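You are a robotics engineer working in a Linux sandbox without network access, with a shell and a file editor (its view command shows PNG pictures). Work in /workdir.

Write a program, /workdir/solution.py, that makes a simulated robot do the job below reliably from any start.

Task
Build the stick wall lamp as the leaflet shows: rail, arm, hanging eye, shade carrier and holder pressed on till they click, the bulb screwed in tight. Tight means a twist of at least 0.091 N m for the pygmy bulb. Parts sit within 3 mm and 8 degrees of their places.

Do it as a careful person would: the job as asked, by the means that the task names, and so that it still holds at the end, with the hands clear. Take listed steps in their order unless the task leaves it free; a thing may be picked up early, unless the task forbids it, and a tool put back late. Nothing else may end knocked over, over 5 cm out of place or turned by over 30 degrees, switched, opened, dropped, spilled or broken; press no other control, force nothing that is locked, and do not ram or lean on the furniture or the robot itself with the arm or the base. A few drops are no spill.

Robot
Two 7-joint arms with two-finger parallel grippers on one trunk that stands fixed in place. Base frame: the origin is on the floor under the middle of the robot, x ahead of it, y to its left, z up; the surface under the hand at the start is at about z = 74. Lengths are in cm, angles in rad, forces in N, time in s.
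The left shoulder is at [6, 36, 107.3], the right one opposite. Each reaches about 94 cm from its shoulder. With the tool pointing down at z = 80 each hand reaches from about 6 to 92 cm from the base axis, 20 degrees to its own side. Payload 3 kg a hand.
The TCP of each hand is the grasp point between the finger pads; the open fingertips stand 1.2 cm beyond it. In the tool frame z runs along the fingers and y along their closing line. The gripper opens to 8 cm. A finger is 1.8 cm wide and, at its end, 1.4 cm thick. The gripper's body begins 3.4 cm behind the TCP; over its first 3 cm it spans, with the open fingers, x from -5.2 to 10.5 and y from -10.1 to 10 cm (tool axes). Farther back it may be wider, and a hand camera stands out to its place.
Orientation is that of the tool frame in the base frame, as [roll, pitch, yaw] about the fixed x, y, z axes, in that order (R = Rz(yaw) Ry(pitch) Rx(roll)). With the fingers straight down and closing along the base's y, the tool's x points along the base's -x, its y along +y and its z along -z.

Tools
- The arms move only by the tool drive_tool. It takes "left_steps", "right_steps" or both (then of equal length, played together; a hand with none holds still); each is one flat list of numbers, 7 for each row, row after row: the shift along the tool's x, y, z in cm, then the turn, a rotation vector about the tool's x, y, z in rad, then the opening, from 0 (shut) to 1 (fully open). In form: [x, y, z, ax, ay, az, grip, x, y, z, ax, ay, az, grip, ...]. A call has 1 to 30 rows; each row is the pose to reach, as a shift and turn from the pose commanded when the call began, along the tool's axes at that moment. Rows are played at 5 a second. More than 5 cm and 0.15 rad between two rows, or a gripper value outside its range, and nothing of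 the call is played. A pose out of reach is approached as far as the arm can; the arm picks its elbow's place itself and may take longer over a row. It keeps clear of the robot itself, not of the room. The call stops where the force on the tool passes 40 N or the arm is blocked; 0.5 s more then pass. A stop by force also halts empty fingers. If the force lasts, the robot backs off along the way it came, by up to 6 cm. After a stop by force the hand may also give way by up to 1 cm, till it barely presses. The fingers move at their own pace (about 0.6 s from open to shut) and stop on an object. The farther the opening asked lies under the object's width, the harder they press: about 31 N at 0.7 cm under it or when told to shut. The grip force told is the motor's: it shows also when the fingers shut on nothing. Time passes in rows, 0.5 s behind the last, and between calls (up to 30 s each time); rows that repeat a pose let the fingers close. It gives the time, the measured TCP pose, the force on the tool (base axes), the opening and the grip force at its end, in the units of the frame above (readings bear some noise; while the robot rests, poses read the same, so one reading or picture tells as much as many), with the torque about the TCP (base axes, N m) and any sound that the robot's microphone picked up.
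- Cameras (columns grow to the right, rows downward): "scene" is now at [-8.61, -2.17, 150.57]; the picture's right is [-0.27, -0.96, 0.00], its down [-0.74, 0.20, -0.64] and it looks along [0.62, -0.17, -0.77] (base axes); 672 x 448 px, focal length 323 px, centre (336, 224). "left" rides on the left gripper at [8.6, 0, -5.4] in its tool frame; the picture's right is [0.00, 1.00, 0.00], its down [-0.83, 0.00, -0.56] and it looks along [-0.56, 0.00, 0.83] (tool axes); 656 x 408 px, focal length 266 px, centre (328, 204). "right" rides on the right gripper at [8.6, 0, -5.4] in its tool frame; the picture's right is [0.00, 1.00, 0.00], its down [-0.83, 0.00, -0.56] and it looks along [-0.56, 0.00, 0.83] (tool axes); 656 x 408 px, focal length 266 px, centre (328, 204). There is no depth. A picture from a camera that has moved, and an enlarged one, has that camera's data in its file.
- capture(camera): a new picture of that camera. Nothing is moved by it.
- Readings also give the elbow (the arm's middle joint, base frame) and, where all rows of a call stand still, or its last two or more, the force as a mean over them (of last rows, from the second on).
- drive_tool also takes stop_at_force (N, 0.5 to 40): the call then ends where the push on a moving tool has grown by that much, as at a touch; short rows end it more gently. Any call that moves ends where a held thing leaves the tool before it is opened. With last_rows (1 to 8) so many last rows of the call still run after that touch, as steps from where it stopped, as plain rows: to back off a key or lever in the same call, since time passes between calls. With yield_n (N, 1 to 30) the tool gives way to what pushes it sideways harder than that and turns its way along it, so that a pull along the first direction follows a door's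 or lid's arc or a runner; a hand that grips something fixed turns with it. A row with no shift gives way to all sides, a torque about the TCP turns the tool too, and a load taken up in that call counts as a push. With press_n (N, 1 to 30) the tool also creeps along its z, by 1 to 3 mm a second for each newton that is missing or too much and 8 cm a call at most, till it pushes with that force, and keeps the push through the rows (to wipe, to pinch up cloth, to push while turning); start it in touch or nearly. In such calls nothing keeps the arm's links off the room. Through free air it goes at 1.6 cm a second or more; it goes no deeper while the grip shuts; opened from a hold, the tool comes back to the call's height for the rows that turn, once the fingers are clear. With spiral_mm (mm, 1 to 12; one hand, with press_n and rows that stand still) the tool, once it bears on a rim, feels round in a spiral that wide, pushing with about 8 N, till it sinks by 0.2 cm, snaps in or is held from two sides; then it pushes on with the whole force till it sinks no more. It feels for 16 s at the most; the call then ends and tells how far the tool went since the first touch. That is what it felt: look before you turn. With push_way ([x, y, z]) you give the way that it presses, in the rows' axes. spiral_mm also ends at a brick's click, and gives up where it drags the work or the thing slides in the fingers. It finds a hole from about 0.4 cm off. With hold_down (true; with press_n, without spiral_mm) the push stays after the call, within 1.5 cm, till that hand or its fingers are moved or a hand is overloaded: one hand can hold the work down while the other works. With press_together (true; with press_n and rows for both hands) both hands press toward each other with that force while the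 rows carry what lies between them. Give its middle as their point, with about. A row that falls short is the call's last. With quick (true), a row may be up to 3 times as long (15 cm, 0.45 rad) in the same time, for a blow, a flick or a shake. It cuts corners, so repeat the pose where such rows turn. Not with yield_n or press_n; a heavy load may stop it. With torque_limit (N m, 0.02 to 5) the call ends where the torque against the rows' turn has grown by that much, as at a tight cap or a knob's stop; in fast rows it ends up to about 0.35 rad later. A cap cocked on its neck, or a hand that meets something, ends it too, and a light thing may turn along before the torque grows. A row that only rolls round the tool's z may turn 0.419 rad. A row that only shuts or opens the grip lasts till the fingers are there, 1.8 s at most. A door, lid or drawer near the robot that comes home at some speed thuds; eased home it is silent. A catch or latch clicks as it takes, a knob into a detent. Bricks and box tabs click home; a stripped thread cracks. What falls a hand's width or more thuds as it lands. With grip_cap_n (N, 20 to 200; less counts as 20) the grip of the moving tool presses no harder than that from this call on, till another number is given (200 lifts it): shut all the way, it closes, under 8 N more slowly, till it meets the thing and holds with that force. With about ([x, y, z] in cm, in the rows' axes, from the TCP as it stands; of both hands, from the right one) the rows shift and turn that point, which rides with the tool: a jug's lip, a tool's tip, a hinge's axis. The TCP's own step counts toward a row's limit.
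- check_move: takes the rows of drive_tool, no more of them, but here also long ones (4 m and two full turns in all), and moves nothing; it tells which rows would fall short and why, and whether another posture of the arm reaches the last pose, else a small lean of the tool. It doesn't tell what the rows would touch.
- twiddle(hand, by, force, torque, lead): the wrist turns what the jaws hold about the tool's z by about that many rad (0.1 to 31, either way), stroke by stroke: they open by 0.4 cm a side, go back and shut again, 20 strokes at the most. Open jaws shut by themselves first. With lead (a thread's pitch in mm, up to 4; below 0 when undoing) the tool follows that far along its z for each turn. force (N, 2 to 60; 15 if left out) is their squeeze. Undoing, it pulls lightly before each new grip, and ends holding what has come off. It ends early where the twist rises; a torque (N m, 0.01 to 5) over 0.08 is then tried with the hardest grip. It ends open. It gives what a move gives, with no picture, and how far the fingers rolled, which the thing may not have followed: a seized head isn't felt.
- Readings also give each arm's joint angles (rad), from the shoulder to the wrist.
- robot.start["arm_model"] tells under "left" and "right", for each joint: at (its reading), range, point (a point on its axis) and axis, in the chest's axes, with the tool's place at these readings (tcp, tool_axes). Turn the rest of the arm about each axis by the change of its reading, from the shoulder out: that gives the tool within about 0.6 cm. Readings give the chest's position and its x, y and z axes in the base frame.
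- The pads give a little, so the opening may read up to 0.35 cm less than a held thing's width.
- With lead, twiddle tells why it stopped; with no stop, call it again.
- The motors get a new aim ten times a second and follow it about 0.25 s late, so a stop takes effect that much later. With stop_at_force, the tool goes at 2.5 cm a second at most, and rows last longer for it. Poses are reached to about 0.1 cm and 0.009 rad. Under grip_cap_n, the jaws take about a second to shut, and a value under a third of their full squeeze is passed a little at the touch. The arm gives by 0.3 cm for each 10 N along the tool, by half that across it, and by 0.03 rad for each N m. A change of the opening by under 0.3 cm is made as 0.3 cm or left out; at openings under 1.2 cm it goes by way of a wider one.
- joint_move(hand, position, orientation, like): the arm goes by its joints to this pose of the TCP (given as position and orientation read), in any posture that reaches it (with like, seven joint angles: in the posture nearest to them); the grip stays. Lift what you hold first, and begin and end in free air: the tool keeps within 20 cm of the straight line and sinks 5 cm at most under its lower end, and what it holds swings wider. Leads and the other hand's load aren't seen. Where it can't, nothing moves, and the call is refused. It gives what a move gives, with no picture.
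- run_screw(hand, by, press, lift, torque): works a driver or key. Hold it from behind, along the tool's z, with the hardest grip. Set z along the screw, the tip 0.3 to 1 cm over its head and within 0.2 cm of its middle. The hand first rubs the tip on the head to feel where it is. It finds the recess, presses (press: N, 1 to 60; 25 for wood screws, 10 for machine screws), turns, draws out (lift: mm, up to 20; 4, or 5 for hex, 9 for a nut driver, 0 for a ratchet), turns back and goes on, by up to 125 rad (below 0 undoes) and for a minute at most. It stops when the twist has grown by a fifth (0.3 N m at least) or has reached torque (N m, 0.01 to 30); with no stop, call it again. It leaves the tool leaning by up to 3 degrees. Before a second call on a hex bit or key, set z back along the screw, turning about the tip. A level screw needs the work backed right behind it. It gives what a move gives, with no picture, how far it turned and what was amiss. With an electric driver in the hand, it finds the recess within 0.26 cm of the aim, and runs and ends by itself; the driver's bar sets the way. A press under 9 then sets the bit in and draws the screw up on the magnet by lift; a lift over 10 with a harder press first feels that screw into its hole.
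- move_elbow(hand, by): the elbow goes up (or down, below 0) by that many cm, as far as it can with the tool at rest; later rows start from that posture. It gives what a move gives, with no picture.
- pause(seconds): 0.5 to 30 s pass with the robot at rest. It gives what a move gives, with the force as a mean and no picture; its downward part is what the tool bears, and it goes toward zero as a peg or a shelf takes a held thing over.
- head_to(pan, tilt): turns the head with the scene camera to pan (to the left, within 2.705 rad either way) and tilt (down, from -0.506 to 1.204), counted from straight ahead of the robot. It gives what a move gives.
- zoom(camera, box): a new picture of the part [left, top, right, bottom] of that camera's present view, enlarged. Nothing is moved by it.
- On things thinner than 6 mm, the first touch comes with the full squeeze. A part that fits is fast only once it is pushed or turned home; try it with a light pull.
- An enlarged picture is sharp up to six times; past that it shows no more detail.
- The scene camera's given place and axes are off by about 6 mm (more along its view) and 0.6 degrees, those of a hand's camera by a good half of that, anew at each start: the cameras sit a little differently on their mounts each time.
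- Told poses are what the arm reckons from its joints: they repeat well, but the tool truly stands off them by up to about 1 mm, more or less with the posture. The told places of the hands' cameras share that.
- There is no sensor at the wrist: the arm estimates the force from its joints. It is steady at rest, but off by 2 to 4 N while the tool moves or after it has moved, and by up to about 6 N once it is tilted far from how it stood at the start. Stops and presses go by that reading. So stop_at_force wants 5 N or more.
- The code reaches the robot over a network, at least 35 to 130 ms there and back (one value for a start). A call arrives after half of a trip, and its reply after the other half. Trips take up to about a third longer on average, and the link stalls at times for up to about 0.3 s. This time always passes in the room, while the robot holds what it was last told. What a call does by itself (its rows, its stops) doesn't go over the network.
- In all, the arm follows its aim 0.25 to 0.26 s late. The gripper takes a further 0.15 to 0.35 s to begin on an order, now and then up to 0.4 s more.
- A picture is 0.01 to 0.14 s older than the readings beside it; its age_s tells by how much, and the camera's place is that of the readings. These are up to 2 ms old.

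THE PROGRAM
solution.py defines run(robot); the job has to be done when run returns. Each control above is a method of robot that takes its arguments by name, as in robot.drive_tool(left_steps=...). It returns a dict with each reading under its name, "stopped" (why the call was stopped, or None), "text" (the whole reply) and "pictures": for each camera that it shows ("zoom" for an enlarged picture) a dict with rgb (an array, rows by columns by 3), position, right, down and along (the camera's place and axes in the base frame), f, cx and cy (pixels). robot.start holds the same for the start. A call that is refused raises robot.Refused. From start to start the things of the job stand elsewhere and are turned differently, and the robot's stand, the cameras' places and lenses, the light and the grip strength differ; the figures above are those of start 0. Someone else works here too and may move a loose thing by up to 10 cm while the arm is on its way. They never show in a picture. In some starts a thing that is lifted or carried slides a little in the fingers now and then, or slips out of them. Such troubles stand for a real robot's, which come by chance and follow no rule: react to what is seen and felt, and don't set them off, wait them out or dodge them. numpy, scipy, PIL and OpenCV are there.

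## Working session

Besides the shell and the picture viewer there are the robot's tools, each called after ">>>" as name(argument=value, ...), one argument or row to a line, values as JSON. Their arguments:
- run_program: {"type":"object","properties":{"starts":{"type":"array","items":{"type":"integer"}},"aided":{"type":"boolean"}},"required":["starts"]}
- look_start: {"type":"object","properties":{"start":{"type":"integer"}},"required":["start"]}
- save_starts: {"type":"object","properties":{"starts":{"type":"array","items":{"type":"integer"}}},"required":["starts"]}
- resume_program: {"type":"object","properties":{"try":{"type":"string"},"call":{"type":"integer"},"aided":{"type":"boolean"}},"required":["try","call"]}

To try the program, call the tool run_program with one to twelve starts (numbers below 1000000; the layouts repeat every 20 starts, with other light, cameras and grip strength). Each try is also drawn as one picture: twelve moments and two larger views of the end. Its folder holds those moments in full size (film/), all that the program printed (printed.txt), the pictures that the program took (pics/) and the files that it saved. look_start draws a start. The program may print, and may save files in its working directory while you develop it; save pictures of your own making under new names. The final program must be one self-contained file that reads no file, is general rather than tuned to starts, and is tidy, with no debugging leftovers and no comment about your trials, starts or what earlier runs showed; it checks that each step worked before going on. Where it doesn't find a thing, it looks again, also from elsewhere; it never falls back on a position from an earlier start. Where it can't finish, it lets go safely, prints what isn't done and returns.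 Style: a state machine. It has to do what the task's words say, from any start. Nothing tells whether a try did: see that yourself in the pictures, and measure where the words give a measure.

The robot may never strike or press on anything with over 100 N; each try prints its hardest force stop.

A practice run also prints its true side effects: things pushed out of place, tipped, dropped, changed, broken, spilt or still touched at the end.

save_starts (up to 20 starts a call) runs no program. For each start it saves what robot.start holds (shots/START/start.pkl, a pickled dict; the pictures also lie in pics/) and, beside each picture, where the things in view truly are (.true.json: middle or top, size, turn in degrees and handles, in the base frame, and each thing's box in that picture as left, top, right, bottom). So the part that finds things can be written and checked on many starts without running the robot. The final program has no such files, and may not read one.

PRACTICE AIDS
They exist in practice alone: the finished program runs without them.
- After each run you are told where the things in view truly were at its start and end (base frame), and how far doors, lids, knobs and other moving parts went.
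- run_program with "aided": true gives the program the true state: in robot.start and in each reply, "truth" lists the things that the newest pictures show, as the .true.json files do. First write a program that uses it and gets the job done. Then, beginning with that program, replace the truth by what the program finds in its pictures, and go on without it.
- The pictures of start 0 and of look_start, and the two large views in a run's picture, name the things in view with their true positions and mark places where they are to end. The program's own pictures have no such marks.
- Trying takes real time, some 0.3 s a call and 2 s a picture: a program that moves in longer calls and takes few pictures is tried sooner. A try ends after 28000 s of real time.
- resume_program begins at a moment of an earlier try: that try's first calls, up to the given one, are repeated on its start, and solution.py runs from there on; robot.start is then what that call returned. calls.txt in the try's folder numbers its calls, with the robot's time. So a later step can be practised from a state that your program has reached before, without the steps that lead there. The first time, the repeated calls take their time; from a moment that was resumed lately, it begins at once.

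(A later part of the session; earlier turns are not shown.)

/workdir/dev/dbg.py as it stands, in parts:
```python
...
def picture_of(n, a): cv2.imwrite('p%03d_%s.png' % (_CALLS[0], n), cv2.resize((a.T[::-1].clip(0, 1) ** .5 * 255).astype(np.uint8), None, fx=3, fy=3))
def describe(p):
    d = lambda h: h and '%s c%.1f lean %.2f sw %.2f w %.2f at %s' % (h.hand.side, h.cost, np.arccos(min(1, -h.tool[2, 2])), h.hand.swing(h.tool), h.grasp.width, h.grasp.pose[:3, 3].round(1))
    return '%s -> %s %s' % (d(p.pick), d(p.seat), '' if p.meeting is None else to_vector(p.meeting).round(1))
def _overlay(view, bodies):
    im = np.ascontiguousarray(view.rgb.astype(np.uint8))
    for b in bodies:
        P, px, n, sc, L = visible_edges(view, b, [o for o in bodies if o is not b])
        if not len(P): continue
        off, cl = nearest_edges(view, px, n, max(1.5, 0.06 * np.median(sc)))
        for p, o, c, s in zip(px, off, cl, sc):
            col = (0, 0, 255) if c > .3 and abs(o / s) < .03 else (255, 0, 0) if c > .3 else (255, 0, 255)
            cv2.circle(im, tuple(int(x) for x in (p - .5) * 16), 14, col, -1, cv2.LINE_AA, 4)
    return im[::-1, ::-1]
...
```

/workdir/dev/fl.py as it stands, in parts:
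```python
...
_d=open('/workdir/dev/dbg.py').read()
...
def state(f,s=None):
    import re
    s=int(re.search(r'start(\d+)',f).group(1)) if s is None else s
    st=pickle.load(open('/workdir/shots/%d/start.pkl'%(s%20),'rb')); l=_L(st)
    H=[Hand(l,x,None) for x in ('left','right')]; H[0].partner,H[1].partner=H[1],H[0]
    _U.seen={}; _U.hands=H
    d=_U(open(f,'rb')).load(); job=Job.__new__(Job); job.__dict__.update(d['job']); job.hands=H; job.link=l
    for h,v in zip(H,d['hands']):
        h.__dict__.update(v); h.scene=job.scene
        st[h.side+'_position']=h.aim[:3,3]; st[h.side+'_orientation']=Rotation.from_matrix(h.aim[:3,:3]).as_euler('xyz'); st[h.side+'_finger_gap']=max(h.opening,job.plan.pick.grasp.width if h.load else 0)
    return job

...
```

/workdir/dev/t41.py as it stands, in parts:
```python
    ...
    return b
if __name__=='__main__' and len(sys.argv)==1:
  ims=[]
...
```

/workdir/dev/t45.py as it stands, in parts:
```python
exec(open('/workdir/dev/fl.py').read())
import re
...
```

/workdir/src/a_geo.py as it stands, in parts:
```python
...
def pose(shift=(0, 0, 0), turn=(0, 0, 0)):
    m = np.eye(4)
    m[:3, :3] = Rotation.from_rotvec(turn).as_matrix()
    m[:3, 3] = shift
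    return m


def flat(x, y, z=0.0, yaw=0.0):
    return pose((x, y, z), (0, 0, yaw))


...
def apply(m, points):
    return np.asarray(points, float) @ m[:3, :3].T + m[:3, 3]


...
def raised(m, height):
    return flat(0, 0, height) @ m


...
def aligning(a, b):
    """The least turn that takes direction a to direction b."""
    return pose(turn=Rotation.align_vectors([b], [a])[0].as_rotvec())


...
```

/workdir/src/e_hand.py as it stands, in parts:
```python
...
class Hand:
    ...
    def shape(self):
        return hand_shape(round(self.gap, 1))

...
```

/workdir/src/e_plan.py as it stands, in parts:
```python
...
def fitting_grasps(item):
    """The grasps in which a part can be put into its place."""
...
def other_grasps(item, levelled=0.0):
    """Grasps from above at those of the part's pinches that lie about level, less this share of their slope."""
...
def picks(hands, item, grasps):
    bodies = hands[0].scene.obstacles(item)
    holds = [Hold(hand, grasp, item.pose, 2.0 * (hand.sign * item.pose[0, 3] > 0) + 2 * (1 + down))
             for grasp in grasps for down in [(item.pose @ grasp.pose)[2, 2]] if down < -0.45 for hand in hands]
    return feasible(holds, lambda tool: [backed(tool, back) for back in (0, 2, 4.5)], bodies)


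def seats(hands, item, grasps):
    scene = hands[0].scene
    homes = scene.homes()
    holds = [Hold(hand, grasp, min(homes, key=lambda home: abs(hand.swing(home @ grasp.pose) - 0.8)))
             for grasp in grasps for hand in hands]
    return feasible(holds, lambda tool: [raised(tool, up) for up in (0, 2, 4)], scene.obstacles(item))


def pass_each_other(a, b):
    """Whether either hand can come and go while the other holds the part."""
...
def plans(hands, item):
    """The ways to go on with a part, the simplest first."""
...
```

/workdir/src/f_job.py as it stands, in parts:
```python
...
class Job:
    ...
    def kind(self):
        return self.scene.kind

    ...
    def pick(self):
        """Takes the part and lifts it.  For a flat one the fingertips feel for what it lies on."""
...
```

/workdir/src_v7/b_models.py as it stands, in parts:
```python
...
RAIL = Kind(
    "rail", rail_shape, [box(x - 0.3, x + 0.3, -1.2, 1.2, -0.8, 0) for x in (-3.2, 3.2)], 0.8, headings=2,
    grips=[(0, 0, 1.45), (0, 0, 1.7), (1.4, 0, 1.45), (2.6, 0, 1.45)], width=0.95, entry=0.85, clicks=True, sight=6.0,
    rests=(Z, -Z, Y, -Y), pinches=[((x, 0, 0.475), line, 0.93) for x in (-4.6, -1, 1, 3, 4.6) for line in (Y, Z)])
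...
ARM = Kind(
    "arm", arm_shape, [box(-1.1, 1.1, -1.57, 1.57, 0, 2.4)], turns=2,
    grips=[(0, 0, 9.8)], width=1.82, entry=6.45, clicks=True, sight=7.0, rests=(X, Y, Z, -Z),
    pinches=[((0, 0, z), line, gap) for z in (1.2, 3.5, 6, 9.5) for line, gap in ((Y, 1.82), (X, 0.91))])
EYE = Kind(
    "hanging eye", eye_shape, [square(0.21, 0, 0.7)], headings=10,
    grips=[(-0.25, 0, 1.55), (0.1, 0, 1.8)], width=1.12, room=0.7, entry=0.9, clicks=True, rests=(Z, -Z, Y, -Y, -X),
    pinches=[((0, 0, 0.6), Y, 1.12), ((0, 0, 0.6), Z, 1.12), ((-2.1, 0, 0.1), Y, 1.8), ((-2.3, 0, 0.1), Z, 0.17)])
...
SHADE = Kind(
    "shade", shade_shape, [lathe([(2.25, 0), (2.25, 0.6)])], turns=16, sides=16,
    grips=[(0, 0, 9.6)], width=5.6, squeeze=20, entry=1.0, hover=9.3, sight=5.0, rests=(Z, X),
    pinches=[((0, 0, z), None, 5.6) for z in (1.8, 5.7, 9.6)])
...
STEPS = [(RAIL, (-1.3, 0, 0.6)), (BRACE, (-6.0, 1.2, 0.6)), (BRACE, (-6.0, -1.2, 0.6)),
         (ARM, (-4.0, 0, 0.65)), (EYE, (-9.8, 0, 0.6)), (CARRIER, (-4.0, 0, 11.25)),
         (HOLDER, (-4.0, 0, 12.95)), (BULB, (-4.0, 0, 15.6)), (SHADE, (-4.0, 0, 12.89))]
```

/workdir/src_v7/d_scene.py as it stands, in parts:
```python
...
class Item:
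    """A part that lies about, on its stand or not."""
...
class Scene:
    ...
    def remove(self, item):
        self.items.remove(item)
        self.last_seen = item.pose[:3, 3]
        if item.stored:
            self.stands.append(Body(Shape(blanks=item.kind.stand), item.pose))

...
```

View /workdir/v/bulbs068.png

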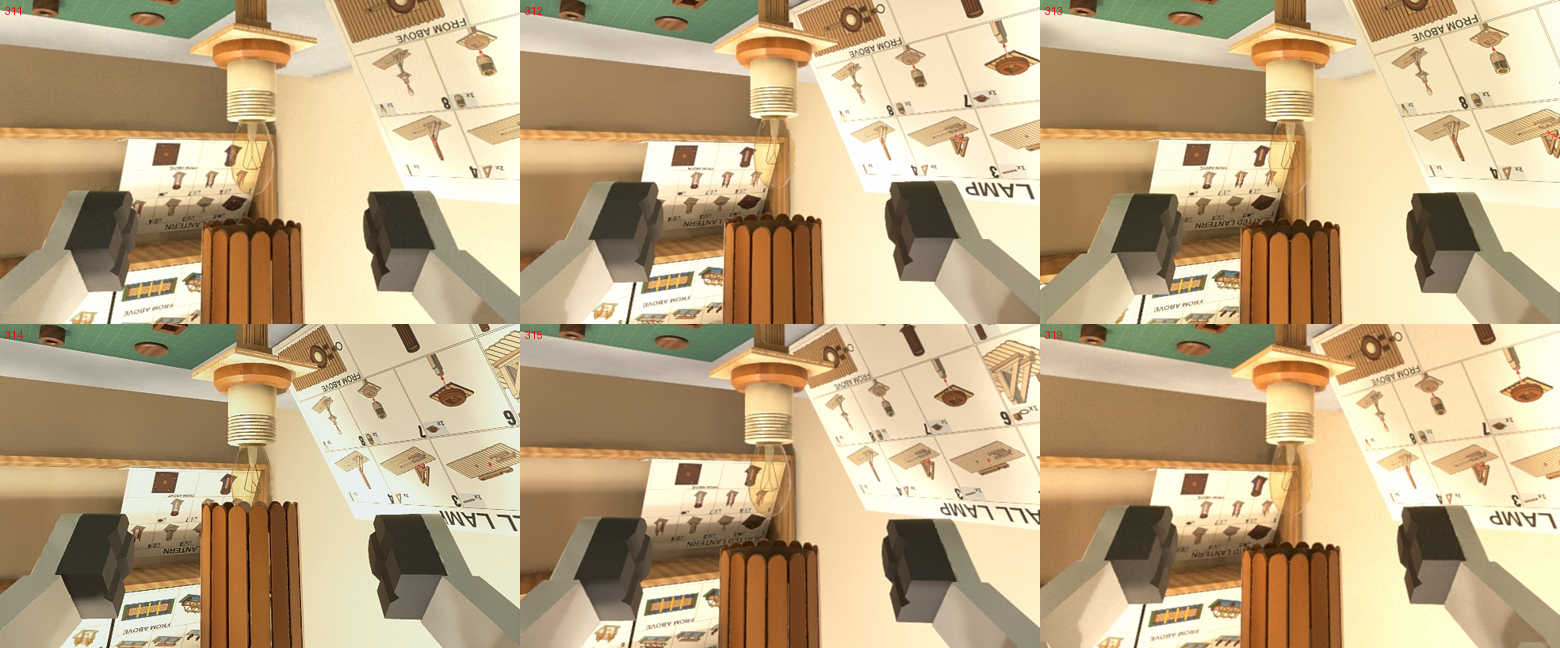

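View /workdir/runs/068_start318/film.png

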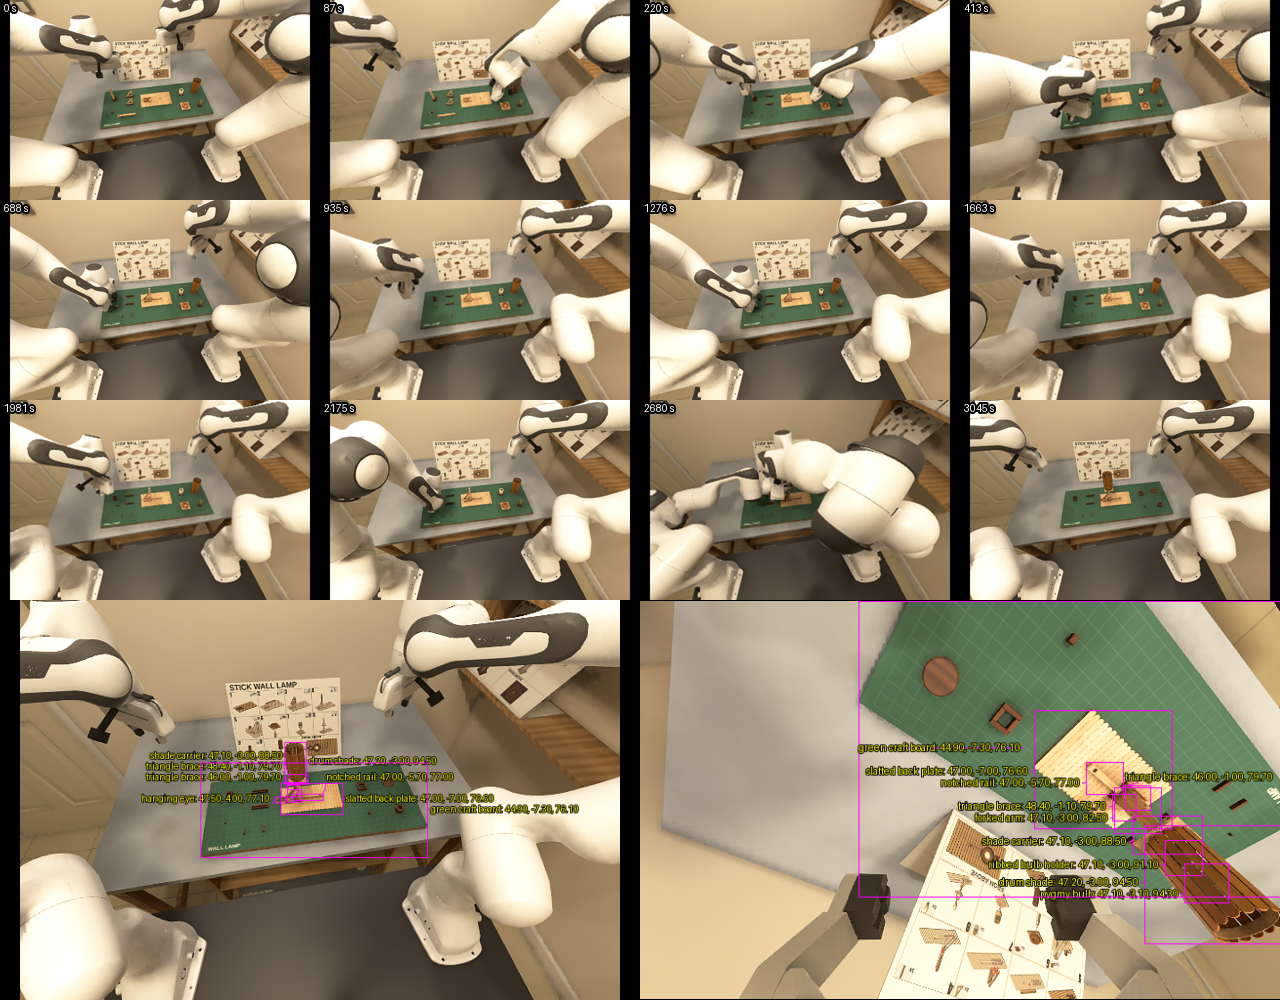

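```bash
cd /workdir && python3 - <<'E'
import glob,os,itertools
from PIL import Image, ImageDraw
run='runs/068_start318'
calls=[l.split() for l in open(run+'/calls.txt') if l[0].isdigit()]
shots=[c for c in calls if c[-1] in('zoom','capture')]
files=[p for p in sorted(glob.glob(run+'/pics/*.png'),key=lambda p:int(os.path.basename(p).split('_')[0])) if not os.path.basename(p).startswith('000')]
seq=[(int(c[0]),float(c[1]),os.path.basename(p)) for c,p in zip(shots,files)]
print(' '.join('%s%d'%(k[0],len(list(g))) for k,g in itertools.groupby(seq,key=lambda s:s[2].split('_')[1])))
# the last two zooms before each scene capture
sel=[]
for i,s in enumerate(seq):
    if 'scene' in s[2] and i>0: sel+=[seq[i-2],seq[i-1]]
print(sel)
W,H=260,162
n=len(sel); sheet=Image.new('RGB',(6*W,((n+5)//6)*H))
for k,s in enumerate(sel):
    im=Image.open(run+'/pics/'+s[2]).convert('RGB').resize((W,H)); ImageDraw.Draw(im).text((5,5),'%d %.0fs'%s[:2],fill=(255,255,0)); sheet.paste(im,(k%6*W,k//6*H))
sheet.save('v/a.png')
E
```

```text
s1 l4 r4 z25 s1 l4 r4 z24 s1 l4 r4 z9 s1 l4 r4 z9 s1 l4 r4 z9 s1 l4 r4 z9 s1 l4 r4 z9 s1 l4 r4 z9 s1 l4 r4 z9 s1 l4 r4 z9 s1 l4 r4 z9 s1 l4 r4 z9 s1 l4 r4 z9 s1 l4 r4 z47 s1 l4 r4 z25
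[(187, 245.2, '215_zoom.png'), (199, 257.1, '228_zoom.png'), (374, 504.2, '415_zoom.png'), (382, 521.9, '424_zoom.png'), (481, 658.8, '526_zoom.png'), (489, 670.9, '535_zoom.png'), (588, 810.1, '637_zoom.png'), (596, 821.7, '645_zoom.png'), (693, 957.9, '744_zoom.png'), (701, 969.8, '752_zoom.png'), (799, 1107.1, '853_zoom.png'), (807, 1118.9, '861_zoom.png'), (906, 1257.6, '961_zoom.png'), (914, 1269.1, '970_zoom.png'), (1007, 1399.0, '1064_zoom.png'), (1015, 1410.8, '1072_zoom.png'), (1115, 1550.4, '1174_zoom.png'), (1123, 1562.2, '1182_zoom.png'), (1222, 1700.1, '1282_zoom.png'), (1230, 1711.9, '1290_zoom.png'), (1329, 1850.4, '1390_zoom.png'), (1337, 1862.8, '1398_zoom.png'), (1437, 2002.4, '1499_zoom.png'), (1445, 2014.9, '1507_zoom.png'), (1544, 2152.6, '1607_zoom.png'), (1552, 2165.0, '1615_zoom.png'), (1907, 2634.4, '1973_zoom.png'), (1936, 2730.8, '2003_zoom.png')]
```

View /workdir/v/a.png

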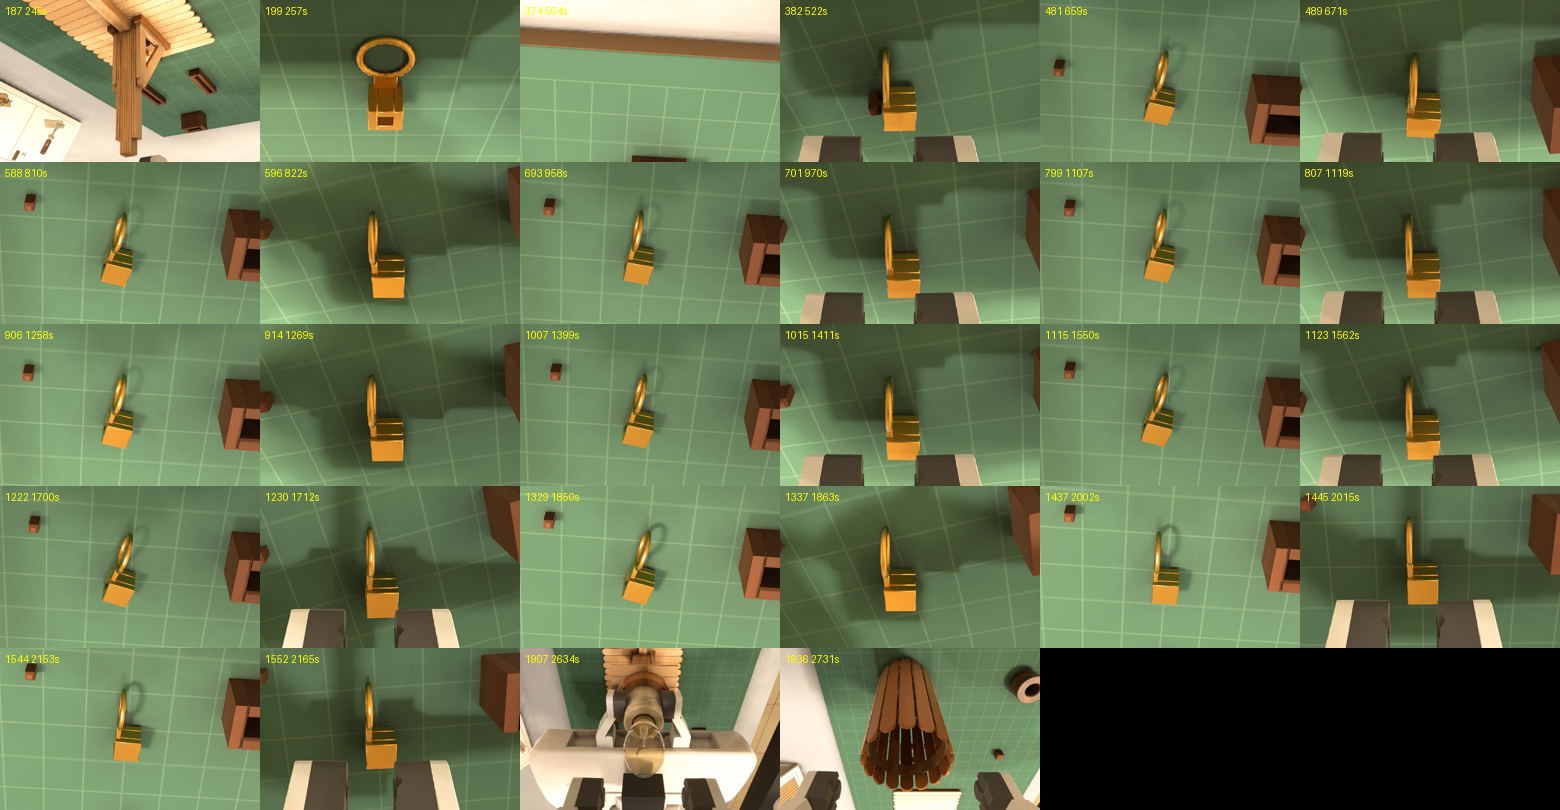

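```bash
cd /workdir && ls runs/*/st_*_4_approach.pkl | tail -8; cat > dev/t46.py <<'E'
exec(open('/workdir/dev/fl.py').read())
exec(_d[_d.index('def describe'):_d.index('def _overlay')])
np.set_printoptions(precision=2,suppress=True,linewidth=200)
job=state('runs/062_start97/'+sorted(f for f in os.listdir('runs/062_start97') if f.endswith('_4_approach.pkl'))[0]); scene=job.scene
eye=[i for i in scene.items if i.kind is EYE][0]; scene.remove(eye)
for h in job.hands:
    t=h.board@h.parking; r=job.link.readings
    r[h.side+'_position']=t[:3,3]; r[h.side+'_orientation']=Rotation.from_matrix(t[:3,:3]).as_euler('xyz')
for up in EYE.rests:
  for yaw in (0,1.6,3.1,4.7):
    at=flat(-28,-2,0,yaw)@aligning(up,Z)@pose(-EYE.shape.middle); at=raised(at,-apply(at,EYE.shape.wire)[:,2].min())
    item=Item(EYE,at,False); scene.items.append(item)
    t=time.time(); P=list(itertools.islice(plans(job.hands,item),3))
    print(up,yaw,'%.0fs'%(time.time()-t),describe(P[0]) if P else None)
    scene.items.remove(item)
E
sed -i '1a import os' dev/t46.py; python3 dev/t46.py
```

```text
runs/062_start81/st_611_4_approach.pkl
runs/062_start83/st_378_4_approach.pkl
runs/062_start84/st_787_4_approach.pkl
runs/062_start87/st_419_4_approach.pkl
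runs/062_start90/st_174_4_approach.pkl
runs/062_start92/st_173_4_approach.pkl
runs/062_start94/st_590_4_approach.pkl
runs/062_start97/st_670_4_approach.pkl
[0. 0. 1.] 0 0s left c1.3 lean 0.30 sw 0.97 w 1.12 at [-0.2  0.   1.7] -> left c1.0 lean 0.30 sw 0.97 w 1.12 at [-0.2  0.   1.7] 
[0. 0. 1.] 1.6 0s left c1.4 lean 0.15 sw -0.63 w 1.12 at [-0.2  0.   1.6] -> left c1.8 lean 0.15 sw 0.97 w 1.12 at [-0.2  0.   1.6] 
[0. 0. 1.] 3.1 0s left c1.6 lean 0.45 sw 1.01 w 1.12 at [-0.2  0.   1.7] -> None 
[0. 0. 1.] 4.7 0s left c1.3 lean 0.15 sw 2.55 w 1.12 at [-0.2  0.   1.6] -> left c1.8 lean 0.15 sw 0.97 w 1.12 at [-0.2  0.   1.6] 
[-0. -0. -1.] 0 2s right c4.6 lean 0.30 sw 0.97 w 1.80 at [-2.   0.  -0.3] -> left c1.0 lean 0.30 sw 0.97 w 1.12 at [-0.2  0.   1.7] [-16.2  -6.1  14.5  -1.7  -0.9   1.3]
[-0. -0. -1.] 1.6 2s right c4.9 lean 0.30 sw 2.57 w 1.80 at [-2.   0.  -0.3] -> left c1.0 lean 0.30 sw 0.97 w 1.12 at [-0.2  0.   1.7] [-16.2  -6.1  14.5  -1.7  -0.9   1.3]
[-0. -0. -1.] 3.1 2s right c5.1 lean 0.30 sw 0.93 w 1.80 at [-1.9  0.  -0.7] -> left c1.0 lean 0.30 sw 0.97 w 1.12 at [-0.2  0.   1.7] [-16.   -7.   22.9  -0.3  -1.2  -0. ]
[-0. -0. -1.] 4.7 2s right c5.0 lean 0.30 sw -0.61 w 1.80 at [-2.   0.  -0.3] -> left c1.0 lean 0.30 sw 0.97 w 1.12 at [-0.2  0.   1.7] [-16.2  -6.1  14.5  -1.7  -0.9   1.3]
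[0. 1. 0.] 0 2s left c2.7 lean 0.00 sw 0.97 w 1.12 at [0.  0.4 0.6] -> None 
[0. 1. 0.] 1.6 2s left c3.0 lean 0.00 sw -0.63 w 1.12 at [0.  0.4 0.6] -> None 
[0. 1. 0.] 3.1 1s left c2.7 lean 0.00 sw 1.01 w 0.17 at [-2.3  0.4  0.1] -> None 
[0. 1. 0.] 4.7 2s left c3.0 lean 0.00 sw -0.59 w 0.17 at [-2.3  0.4  0.1] -> None 
[-0. -1. -0.] 0 1s left c2.7 lean 0.00 sw 0.97 w 1.12 at [ 0.  -0.4  0.6] -> None 
[-0. -1. -0.] 1.6 2s left c3.0 lean 0.00 sw -0.63 w 1.12 at [ 0.  -0.4  0.6] -> None 
[-0. -1. -0.] 3.1 1s left c2.7 lean 0.00 sw 1.01 w 0.17 at [-2.3 -0.4  0.1] -> None 
[-0. -1. -0.] 4.7 2s left c3.0 lean 0.00 sw -0.59 w 0.17 at [-2.3 -0.4  0.1] -> None 
[-1. -0. -0.] 0 4s left c2.8 lean 0.30 sw 0.97 w 1.80 at [-2.5  0.  -0. ] -> right c3.2 lean 0.30 sw -2.17 w 1.12 at [-0.2  0.   1.7] [14.7 -7.3 13.8 -0.4  1.4  0.1]
[-1. -0. -0.] 1.6 3s right c5.0 lean 0.30 sw -0.57 w 1.80 at [-2.5  0.  -0. ] -> left c1.0 lean 0.30 sw 0.97 w 1.12 at [-0.2  0.   1.7] [-16.3  -7.5  14.   -2.3   0.6   1.8]
[-1. -0. -0.] 3.1 3s right c4.4 lean 0.30 sw 0.93 w 1.80 at [-2.5  0.  -0. ] -> left c1.0 lean 0.30 sw 0.97 w 1.12 at [-0.2  0.   1.7] [-16.3  -7.5  14.   -2.3   0.6   1.8]
[-1. -0. -0.] 4.7 4s right c5.0 lean 0.30 sw 2.53 w 1.80 at [-2.5  0.  -0. ] -> left c1.0 lean 0.30 sw 0.97 w 1.12 at [-0.2  0.   1.7] [-16.3  -7.5  14.   -2.3   0.6   1.8]
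```

```bash
cd /workdir && nproc && cat > dev/t47.py <<'E'
exec(open('/workdir/dev/fl.py').read())
import os,sys
from multiprocessing import Pool
exec(_d[_d.index('def describe'):_d.index('def _overlay')])
np.set_printoptions(precision=2,suppress=True,linewidth=200)
def setup(run,step):
    f=sorted(glob.glob('runs/%s/st_*_%d_approach.pkl'%(run,step)),key=lambda f:int(f.split('st_')[1].split('_')[0]))[0]
    job=state(f); scene=job.scene
    scene.remove(min((i for i in scene.items if i.kind is scene.kind),key=lambda i:-i.pose[1,3]))
    for h in job.hands:
        t=h.board@h.parking; r=job.link.readings
        r[h.side+'_position']=t[:3,3]; r[h.side+'_orientation']=Rotation.from_matrix(t[:3,:3]).as_euler('xyz')
    return job
def lying(kind,up,x,y,yaw):
    at=flat(x,y,0,yaw)@aligning(up,Z)@pose(-kind.shape.middle)
    return raised(at,-apply(at,kind.shape.wire)[:,2].min())
def one(a):
    step,k=a; job=setup('062_start97',step); scene=job.scene; kind=scene.kind; up=kind.rests[k]; out=[]
    for yaw in np.arange(6)*1.05:
        item=Item(kind,lying(kind,up,-4,-9.5,yaw) if kind not in (RAIL,ARM,SHADE) else lying(kind,up,*{RAIL:(-18,-3),ARM:(-20,-5),SHADE:(22,-4)}[kind],yaw),False); scene.items.append(item)
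        p=next(plans(job.hands,item),None)
        out.append('-' if p is None else 'L' if p.seat is None else 'D' if p.seat.hand is p.pick.hand else 'R')
        scene.items.remove(item)
    return '%-14s %-22s %s'%(kind.name,np.array(up,float),' '.join(out))
if __name__=='__main__':
    with Pool(4) as p:
        for r in p.imap(one,[(s,k) for s in (0,1,2,3,4,5,6,7,8) for k in range(len(STEPS[s][0].rests))]): print(r,flush=True)
E
time OMP_NUM_THREADS=1 OPENBLAS_NUM_THREADS=1 python3 dev/t47.py
```

```text
2
rail           [0. 0. 1.]             L D D L D D
rail           [-0. -0. -1.]          R R R R R R
rail           [0. 1. 0.]             R R R R R R
rail           [-0. -1. -0.]          R R R R R R
brace          [0. 1. 0.]             R R R R R R
brace          [-0. -1. -0.]          R R R R R R
brace          [0. 0. 1.]             D D D D D D
brace          [-1. -0. -0.]          D D D D D D
brace          [ 0.81  0.   -0.59]    R R R R R R
brace          [0.   0.4  0.92]       D D D D D D
brace          [ 0.   -0.4   0.92]    D D D D D D
brace          [0. 1. 0.]             R R R R R R
brace          [-0. -1. -0.]          R R R R R R
brace          [0. 0. 1.]             D D D D D D
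brace          [-1. -0. -0.]          D R R D D D
brace          [ 0.81  0.   -0.59]    R R R R R R
brace          [0.   0.4  0.92]       D D D D D D
brace          [ 0.   -0.4   0.92]    D D D D D D
arm            [1. 0. 0.]             R R R R R R
arm            [0. 1. 0.]             R R R R R R
arm            [0. 0. 1.]             D D D D D D
arm            [-0. -0. -1.]          R R R R R R
hanging eye    [0. 0. 1.]             L D D L D D
hanging eye    [-0. -0. -1.]          R R R R R R
hanging eye    [0. 1. 0.]             L L L L L L
hanging eye    [-0. -1. -0.]          L L L L L L
hanging eye    [-1. -0. -0.]          R R R R R R
shade carrier  [0. 0. 1.]             D D D D D D
shade carrier  [-0. -0. -1.]          R R R R R R
shade carrier  [0.54 0.   0.84]       D D D D D D
shade carrier  [1. 0. 0.]             D D D D R R
holder         [0. 0. 1.]             D D D D D D
holder         [-0. -0. -1.]          R R R R R R
holder         [1. 0. 0.]             D D D D R R
holder         [1. 1. 0.]             D D D R R R
bulb           [0. 0. 1.]             D D D D D D
bulb           [0.99 0.   0.16]       R R L R R R
shade          [0. 0. 1.]             D D D D D D
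shade          [1. 0. 0.]             R R R R R R
real	3m37.188s
user	6m40.637s
sys	0m0.889s
```

```bash
cd /workdir && cat > dev/t48.py <<'E'
exec(open('/workdir/dev/t47.py').read().split("def one")[0])
job=setup('062_start97',4); scene=job.scene
for tilt in (0,0.13):
  at=lying(EYE,(-np.sin(tilt),np.cos(tilt),0),-28,-2,0.5); item=Item(EYE,at,False); scene.items.append(item)
  P=picks(job.hands,item,other_grasps(item)); S=seats(job.hands,item,fitting_grasps(item))
  print(len(P),len(S))
  G={(p.grasp.width,*p.grasp.pose[:3,2].round(2).tolist()) for p in P}; print(sorted(G))
  SG={id(s.grasp):s.grasp for s in S}; PG={id(p.grasp):p.grasp for p in P}
  print(sorted({tuple(g.pose[:3,2].round(2).tolist()) for g in SG.values()}))
  ok=[(a,b) for a in PG.values() for b in SG.values() if pass_each_other(a,b)]
  print('passing',len(ok))
  for a,b in ok[:10]: print(a.width,a.opening,a.pose[:3,3],a.pose[:3,2],a.pose[:3,0],'|',b.pose[:3,3],b.pose[:3,2],b.pose[:3,0])
  scene.items.remove(item)
E
python3 dev/t48.py
```

```text
412 8
[(0.17, -0.56, -0.83, 0.0), (0.17, -0.3, -0.96, 0.0), (0.17, 0.0, -1.0, 0.0), (0.17, 0.3, -0.96, 0.0), (0.17, 0.56, -0.83, 0.0), (0.17, 0.78, -0.62, 0.0), (1.12, -0.56, -0.83, 0.0), (1.12, -0.3, -0.96, 0.0), (1.12, 0.0, -1.0, 0.0), (1.12, 0.3, -0.96, 0.0), (1.12, 0.56, -0.83, 0.0), (1.12, 0.78, -0.62, 0.0)]
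[(0.15, 0.0, -0.99), (0.3, 0.0, -0.96), (0.43, 0.0, -0.9)]
passing 0
372 8
[(0.17, -0.45, -0.89, 0.0), (0.17, -0.17, -0.99, 0.0), (0.17, 0.13, -0.99, 0.0), (0.17, 0.42, -0.91, 0.0), (0.17, 0.67, -0.75, 0.0), (1.12, -0.45, -0.89, 0.0), (1.12, -0.17, -0.99, 0.0), (1.12, 0.13, -0.99, 0.0), (1.12, 0.42, -0.91, 0.0), (1.12, 0.67, -0.75, 0.0)]
[(0.15, 0.0, -0.99), (0.3, 0.0, -0.96), (0.43, 0.0, -0.9)]
passing 0
```

```bash
cd /workdir && cat > dev/t48.py <<'E'
exec(open('/workdir/dev/t47.py').read().split("def one")[0])
job=setup('062_start97',4); scene=job.scene
for side in (1,-1):
 for tilt in (0,0.13):
  at=lying(EYE,(-np.sin(tilt),side*np.cos(tilt),0),-28,-2,0.5); item=Item(EYE,at,False); scene.items.append(item)
  P=picks(job.hands,item,other_grasps(item)); F=fitting_grasps(item)
  PG={id(p.grasp):p.grasp for p in P}
  ok=[(a,b) for a in PG.values() for b in F if pass_each_other(a,b)]
  print(side,tilt,'passing',len(ok))
  for a,b in ok[:60:6]: print(a.width,a.opening,a.pose[:3,3],a.pose[:3,2],a.pose[:3,0],'|',b.pose[:3,3],b.pose[:3,2],b.pose[:3,0])
  scene.items.remove(item)
E
python3 dev/t48.py
```

```text
1 0 passing 154
0.17 1.3699999999999999 [-2.54  0.76  0.1 ] [ 0.3  -0.96  0.  ] [-0.96 -0.3   0.  ] | [0.1 0.  1.8] [-0.3   0.   -0.96] [-0.96  0.    0.3 ]
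0.17 1.3699999999999999 [-3.01  0.62  0.1 ] [ 0.3  -0.96  0.  ] [-0.96 -0.3   0.  ] | [0.1 0.  1.8] [-0.3   0.   -0.96] [-0.96  0.    0.3 ]
0.17 1.3699999999999999 [-2.54  0.76  0.1 ] [ 0.3  -0.96  0.  ] [0.96 0.3  0.  ] | [0.1 0.  1.8] [-0.3   0.   -0.96] [-0.96  0.    0.3 ]
0.17 1.3699999999999999 [-2.75  0.66  0.1 ] [ 0.56 -0.83  0.  ] [0.83 0.56 0.  ] | [0.1 0.  1.8] [-0.3   0.   -0.96] [-0.96  0.    0.3 ]
0.17 1.3699999999999999 [-3.09  0.86  0.1 ] [ 0.3  -0.96  0.  ] [-0.96 -0.3   0.  ] | [-0.25  0.    1.67] [-0.3   0.   -0.96] [-0.96  0.    0.3 ]
0.17 1.3699999999999999 [-3.09  0.86  0.1 ] [ 0.3  -0.96  0.  ] [-0.96 -0.3   0.  ] | [0.1 0.  1.8] [-0.43  0.   -0.9 ] [ 0.9  -0.   -0.43]
0.17 1.3699999999999999 [-3.01  0.62  0.1 ] [ 0.3  -0.96  0.  ] [0.96 0.3  0.  ] | [0.1 0.  1.8] [-0.3   0.   -0.96] [-0.96  0.    0.3 ]
0.17 0.77 [-3.01  0.62  0.1 ] [ 0.3  -0.96  0.  ] [-0.96 -0.3   0.  ] | [-0.25  0.    1.73] [-0.43  0.   -0.9 ] [ 0.9  -0.   -0.43]
0.17 1.3699999999999999 [-2.61  1.    0.1 ] [ 0.3  -0.96  0.  ] [0.96 0.3  0.  ] | [0.1 0.  1.8] [-0.3   0.   -0.96] [-0.96  0.    0.3 ]
0.17 1.3699999999999999 [-2.89  0.87  0.1 ] [ 0.56 -0.83  0.  ] [0.83 0.56 0.  ] | [0.1 0.  1.8] [ 0.  0. -1.] [-1.  0. -0.]
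1 0.13 passing 288
0.17 1.3699999999999999 [-2.85  0.38  0.1 ] [ 0.13 -0.99  0.  ] [-0.99 -0.13  0.  ] | [0.1 0.  1.8] [-0.43  0.   -0.9 ] [-0.9   0.    0.43]
0.17 1.3699999999999999 [-2.63  0.73  0.1 ] [ 0.42 -0.91  0.  ] [-0.91 -0.42  0.  ] | [0.1 0.  1.8] [-0.3   0.   -0.96] [ 0.96 -0.   -0.3 ]
0.17 1.3699999999999999 [-3.09  0.52  0.1 ] [ 0.42 -0.91  0.  ] [-0.91 -0.42  0.  ] | [-0.25  0.    1.73] [-0.43  0.   -0.9 ] [-0.9   0.    0.43]
0.17 1.3699999999999999 [-3.09  0.52  0.1 ] [ 0.42 -0.91  0.  ] [-0.91 -0.42  0.  ] | [0.1 0.  1.8] [-0.43  0.   -0.9 ] [-0.9   0.    0.43]
0.17 1.3699999999999999 [-2.74  0.95  0.1 ] [ 0.42 -0.91  0.  ] [-0.91 -0.42  0.  ] | [0.1 0.  1.8] [-0.15  0.   -0.99] [-0.99  0.    0.15]
0.17 0.77 [-2.63  0.73  0.1 ] [ 0.42 -0.91  0.  ] [-0.91 -0.42  0.  ] | [0.1 0.  1.8] [-0.15  0.   -0.99] [-0.99  0.    0.15]
0.17 1.3699999999999999 [-2.85  0.38  0.1 ] [ 0.13 -0.99  0.  ] [0.99 0.13 0.  ] | [0.1 0.  1.8] [-0.43  0.   -0.9 ] [-0.9   0.    0.43]
0.17 0.77 [-2.9   0.73  0.1 ] [ 0.13 -0.99  0.  ] [-0.99 -0.13  0.  ] | [0.1 0.  1.8] [-0.43  0.   -0.9 ] [-0.9   0.    0.43]
0.17 1.3699999999999999 [-3.19  0.75  0.1 ] [ 0.42 -0.91  0.  ] [-0.91 -0.42  0.  ] | [-0.25  0.    1.67] [-0.3   0.   -0.96] [ 0.96 -0.   -0.3 ]
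0.17 1.3699999999999999 [-3.19  0.75  0.1 ] [ 0.42 -0.91  0.  ] [-0.91 -0.42  0.  ] | [0.1 0.  1.8] [-0.43  0.   -0.9 ] [ 0.9  -0.   -0.43]
-1 0 passing 154
0.17 1.3699999999999999 [-2.54 -0.76  0.1 ] [0.3  0.96 0.  ] [-0.96  0.3   0.  ] | [0.1 0.  1.8] [-0.3   0.   -0.96] [-0.96  0.    0.3 ]
0.17 1.3699999999999999 [-3.01 -0.62  0.1 ] [0.3  0.96 0.  ] [-0.96  0.3   0.  ] | [0.1 0.  1.8] [-0.3   0.   -0.96] [-0.96  0.    0.3 ]
0.17 1.3699999999999999 [-2.54 -0.76  0.1 ] [0.3  0.96 0.  ] [ 0.96 -0.3   0.  ] | [0.1 0.  1.8] [-0.3   0.   -0.96] [-0.96  0.    0.3 ]
0.17 1.3699999999999999 [-2.75 -0.66  0.1 ] [0.56 0.83 0.  ] [ 0.83 -0.56  0.  ] | [0.1 0.  1.8] [-0.3   0.   -0.96] [-0.96  0.    0.3 ]
0.17 1.3699999999999999 [-3.09 -0.86  0.1 ] [0.3  0.96 0.  ] [-0.96  0.3   0.  ] | [-0.25  0.    1.67] [-0.3   0.   -0.96] [-0.96  0.    0.3 ]
0.17 1.3699999999999999 [-3.09 -0.86  0.1 ] [0.3  0.96 0.  ] [-0.96  0.3   0.  ] | [0.1 0.  1.8] [-0.43  0.   -0.9 ] [ 0.9  -0.   -0.43]
0.17 1.3699999999999999 [-3.01 -0.62  0.1 ] [0.3  0.96 0.  ] [ 0.96 -0.3   0.  ] | [0.1 0.  1.8] [-0.3   0.   -0.96] [-0.96  0.    0.3 ]
0.17 0.77 [-3.01 -0.62  0.1 ] [0.3  0.96 0.  ] [-0.96  0.3   0.  ] | [-0.25  0.    1.73] [-0.43  0.   -0.9 ] [ 0.9  -0.   -0.43]
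0.17 1.3699999999999999 [-2.61 -1.    0.1 ] [0.3  0.96 0.  ] [ 0.96 -0.3   0.  ] | [0.1 0.  1.8] [-0.3   0.   -0.96] [-0.96  0.    0.3 ]
0.17 1.3699999999999999 [-2.89 -0.87  0.1 ] [0.56 0.83 0.  ] [ 0.83 -0.56  0.  ] | [0.1 0.  1.8] [ 0.  0. -1.] [-1.  0. -0.]
-1 0.13 passing 145
0.17 1.3699999999999999 [-2.63 -0.73  0.1 ] [0.42 0.91 0.  ] [-0.91  0.42  0.  ] | [0.1 0.  1.8] [-0.15  0.   -0.99] [-0.99  0.    0.15]
0.17 1.3699999999999999 [-2.74 -0.95  0.1 ] [0.42 0.91 0.  ] [-0.91  0.42  0.  ] | [0.1 0.  1.8] [-0.15  0.   -0.99] [-0.99  0.    0.15]
0.17 1.3699999999999999 [-2.63 -0.73  0.1 ] [0.42 0.91 0.  ] [ 0.91 -0.42  0.  ] | [0.1 0.  1.8] [-0.15  0.   -0.99] [-0.99  0.    0.15]
0.17 0.77 [-2.63 -0.73  0.1 ] [0.42 0.91 0.  ] [-0.91  0.42  0.  ] | [0.1 0.  1.8] [-0.15  0.   -0.99] [-0.99  0.    0.15]
0.17 1.3699999999999999 [-2.83 -0.6   0.1 ] [0.67 0.75 0.  ] [ 0.75 -0.67  0.  ] | [-0.25  0.    1.55] [-0.  0. -1.] [ 1. -0. -0.]
0.17 1.3699999999999999 [-2.93 -0.98  0.1 ] [0.13 0.99 0.  ] [-0.99  0.13  0.  ] | [0.1 0.  1.8] [-0.43  0.   -0.9 ] [-0.9   0.    0.43]
0.17 1.3699999999999999 [-3.   -0.78  0.1 ] [0.67 0.75 0.  ] [-0.75  0.67  0.  ] | [0.1 0.  1.8] [-0.43  0.   -0.9 ] [ 0.9  -0.   -0.43]
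0.17 1.3699999999999999 [-2.83 -0.6   0.1 ] [0.67 0.75 0.  ] [-0.75  0.67  0.  ] | [0.1 0.  1.8] [-0.15  0.   -0.99] [ 0.99 -0.   -0.15]
0.17 1.3699999999999999 [-2.74 -0.95  0.1 ] [0.42 0.91 0.  ] [ 0.91 -0.42  0.  ] | [0.1 0.  1.8] [-0.3   0.   -0.96] [ 0.96 -0.   -0.3 ]
0.17 0.77 [-2.74 -0.95  0.1 ] [0.42 0.91 0.  ] [-0.91  0.42  0.  ] | [0.1 0.  1.8] [-0.3   0.   -0.96] [ 0.96 -0.   -0.3 ]
```

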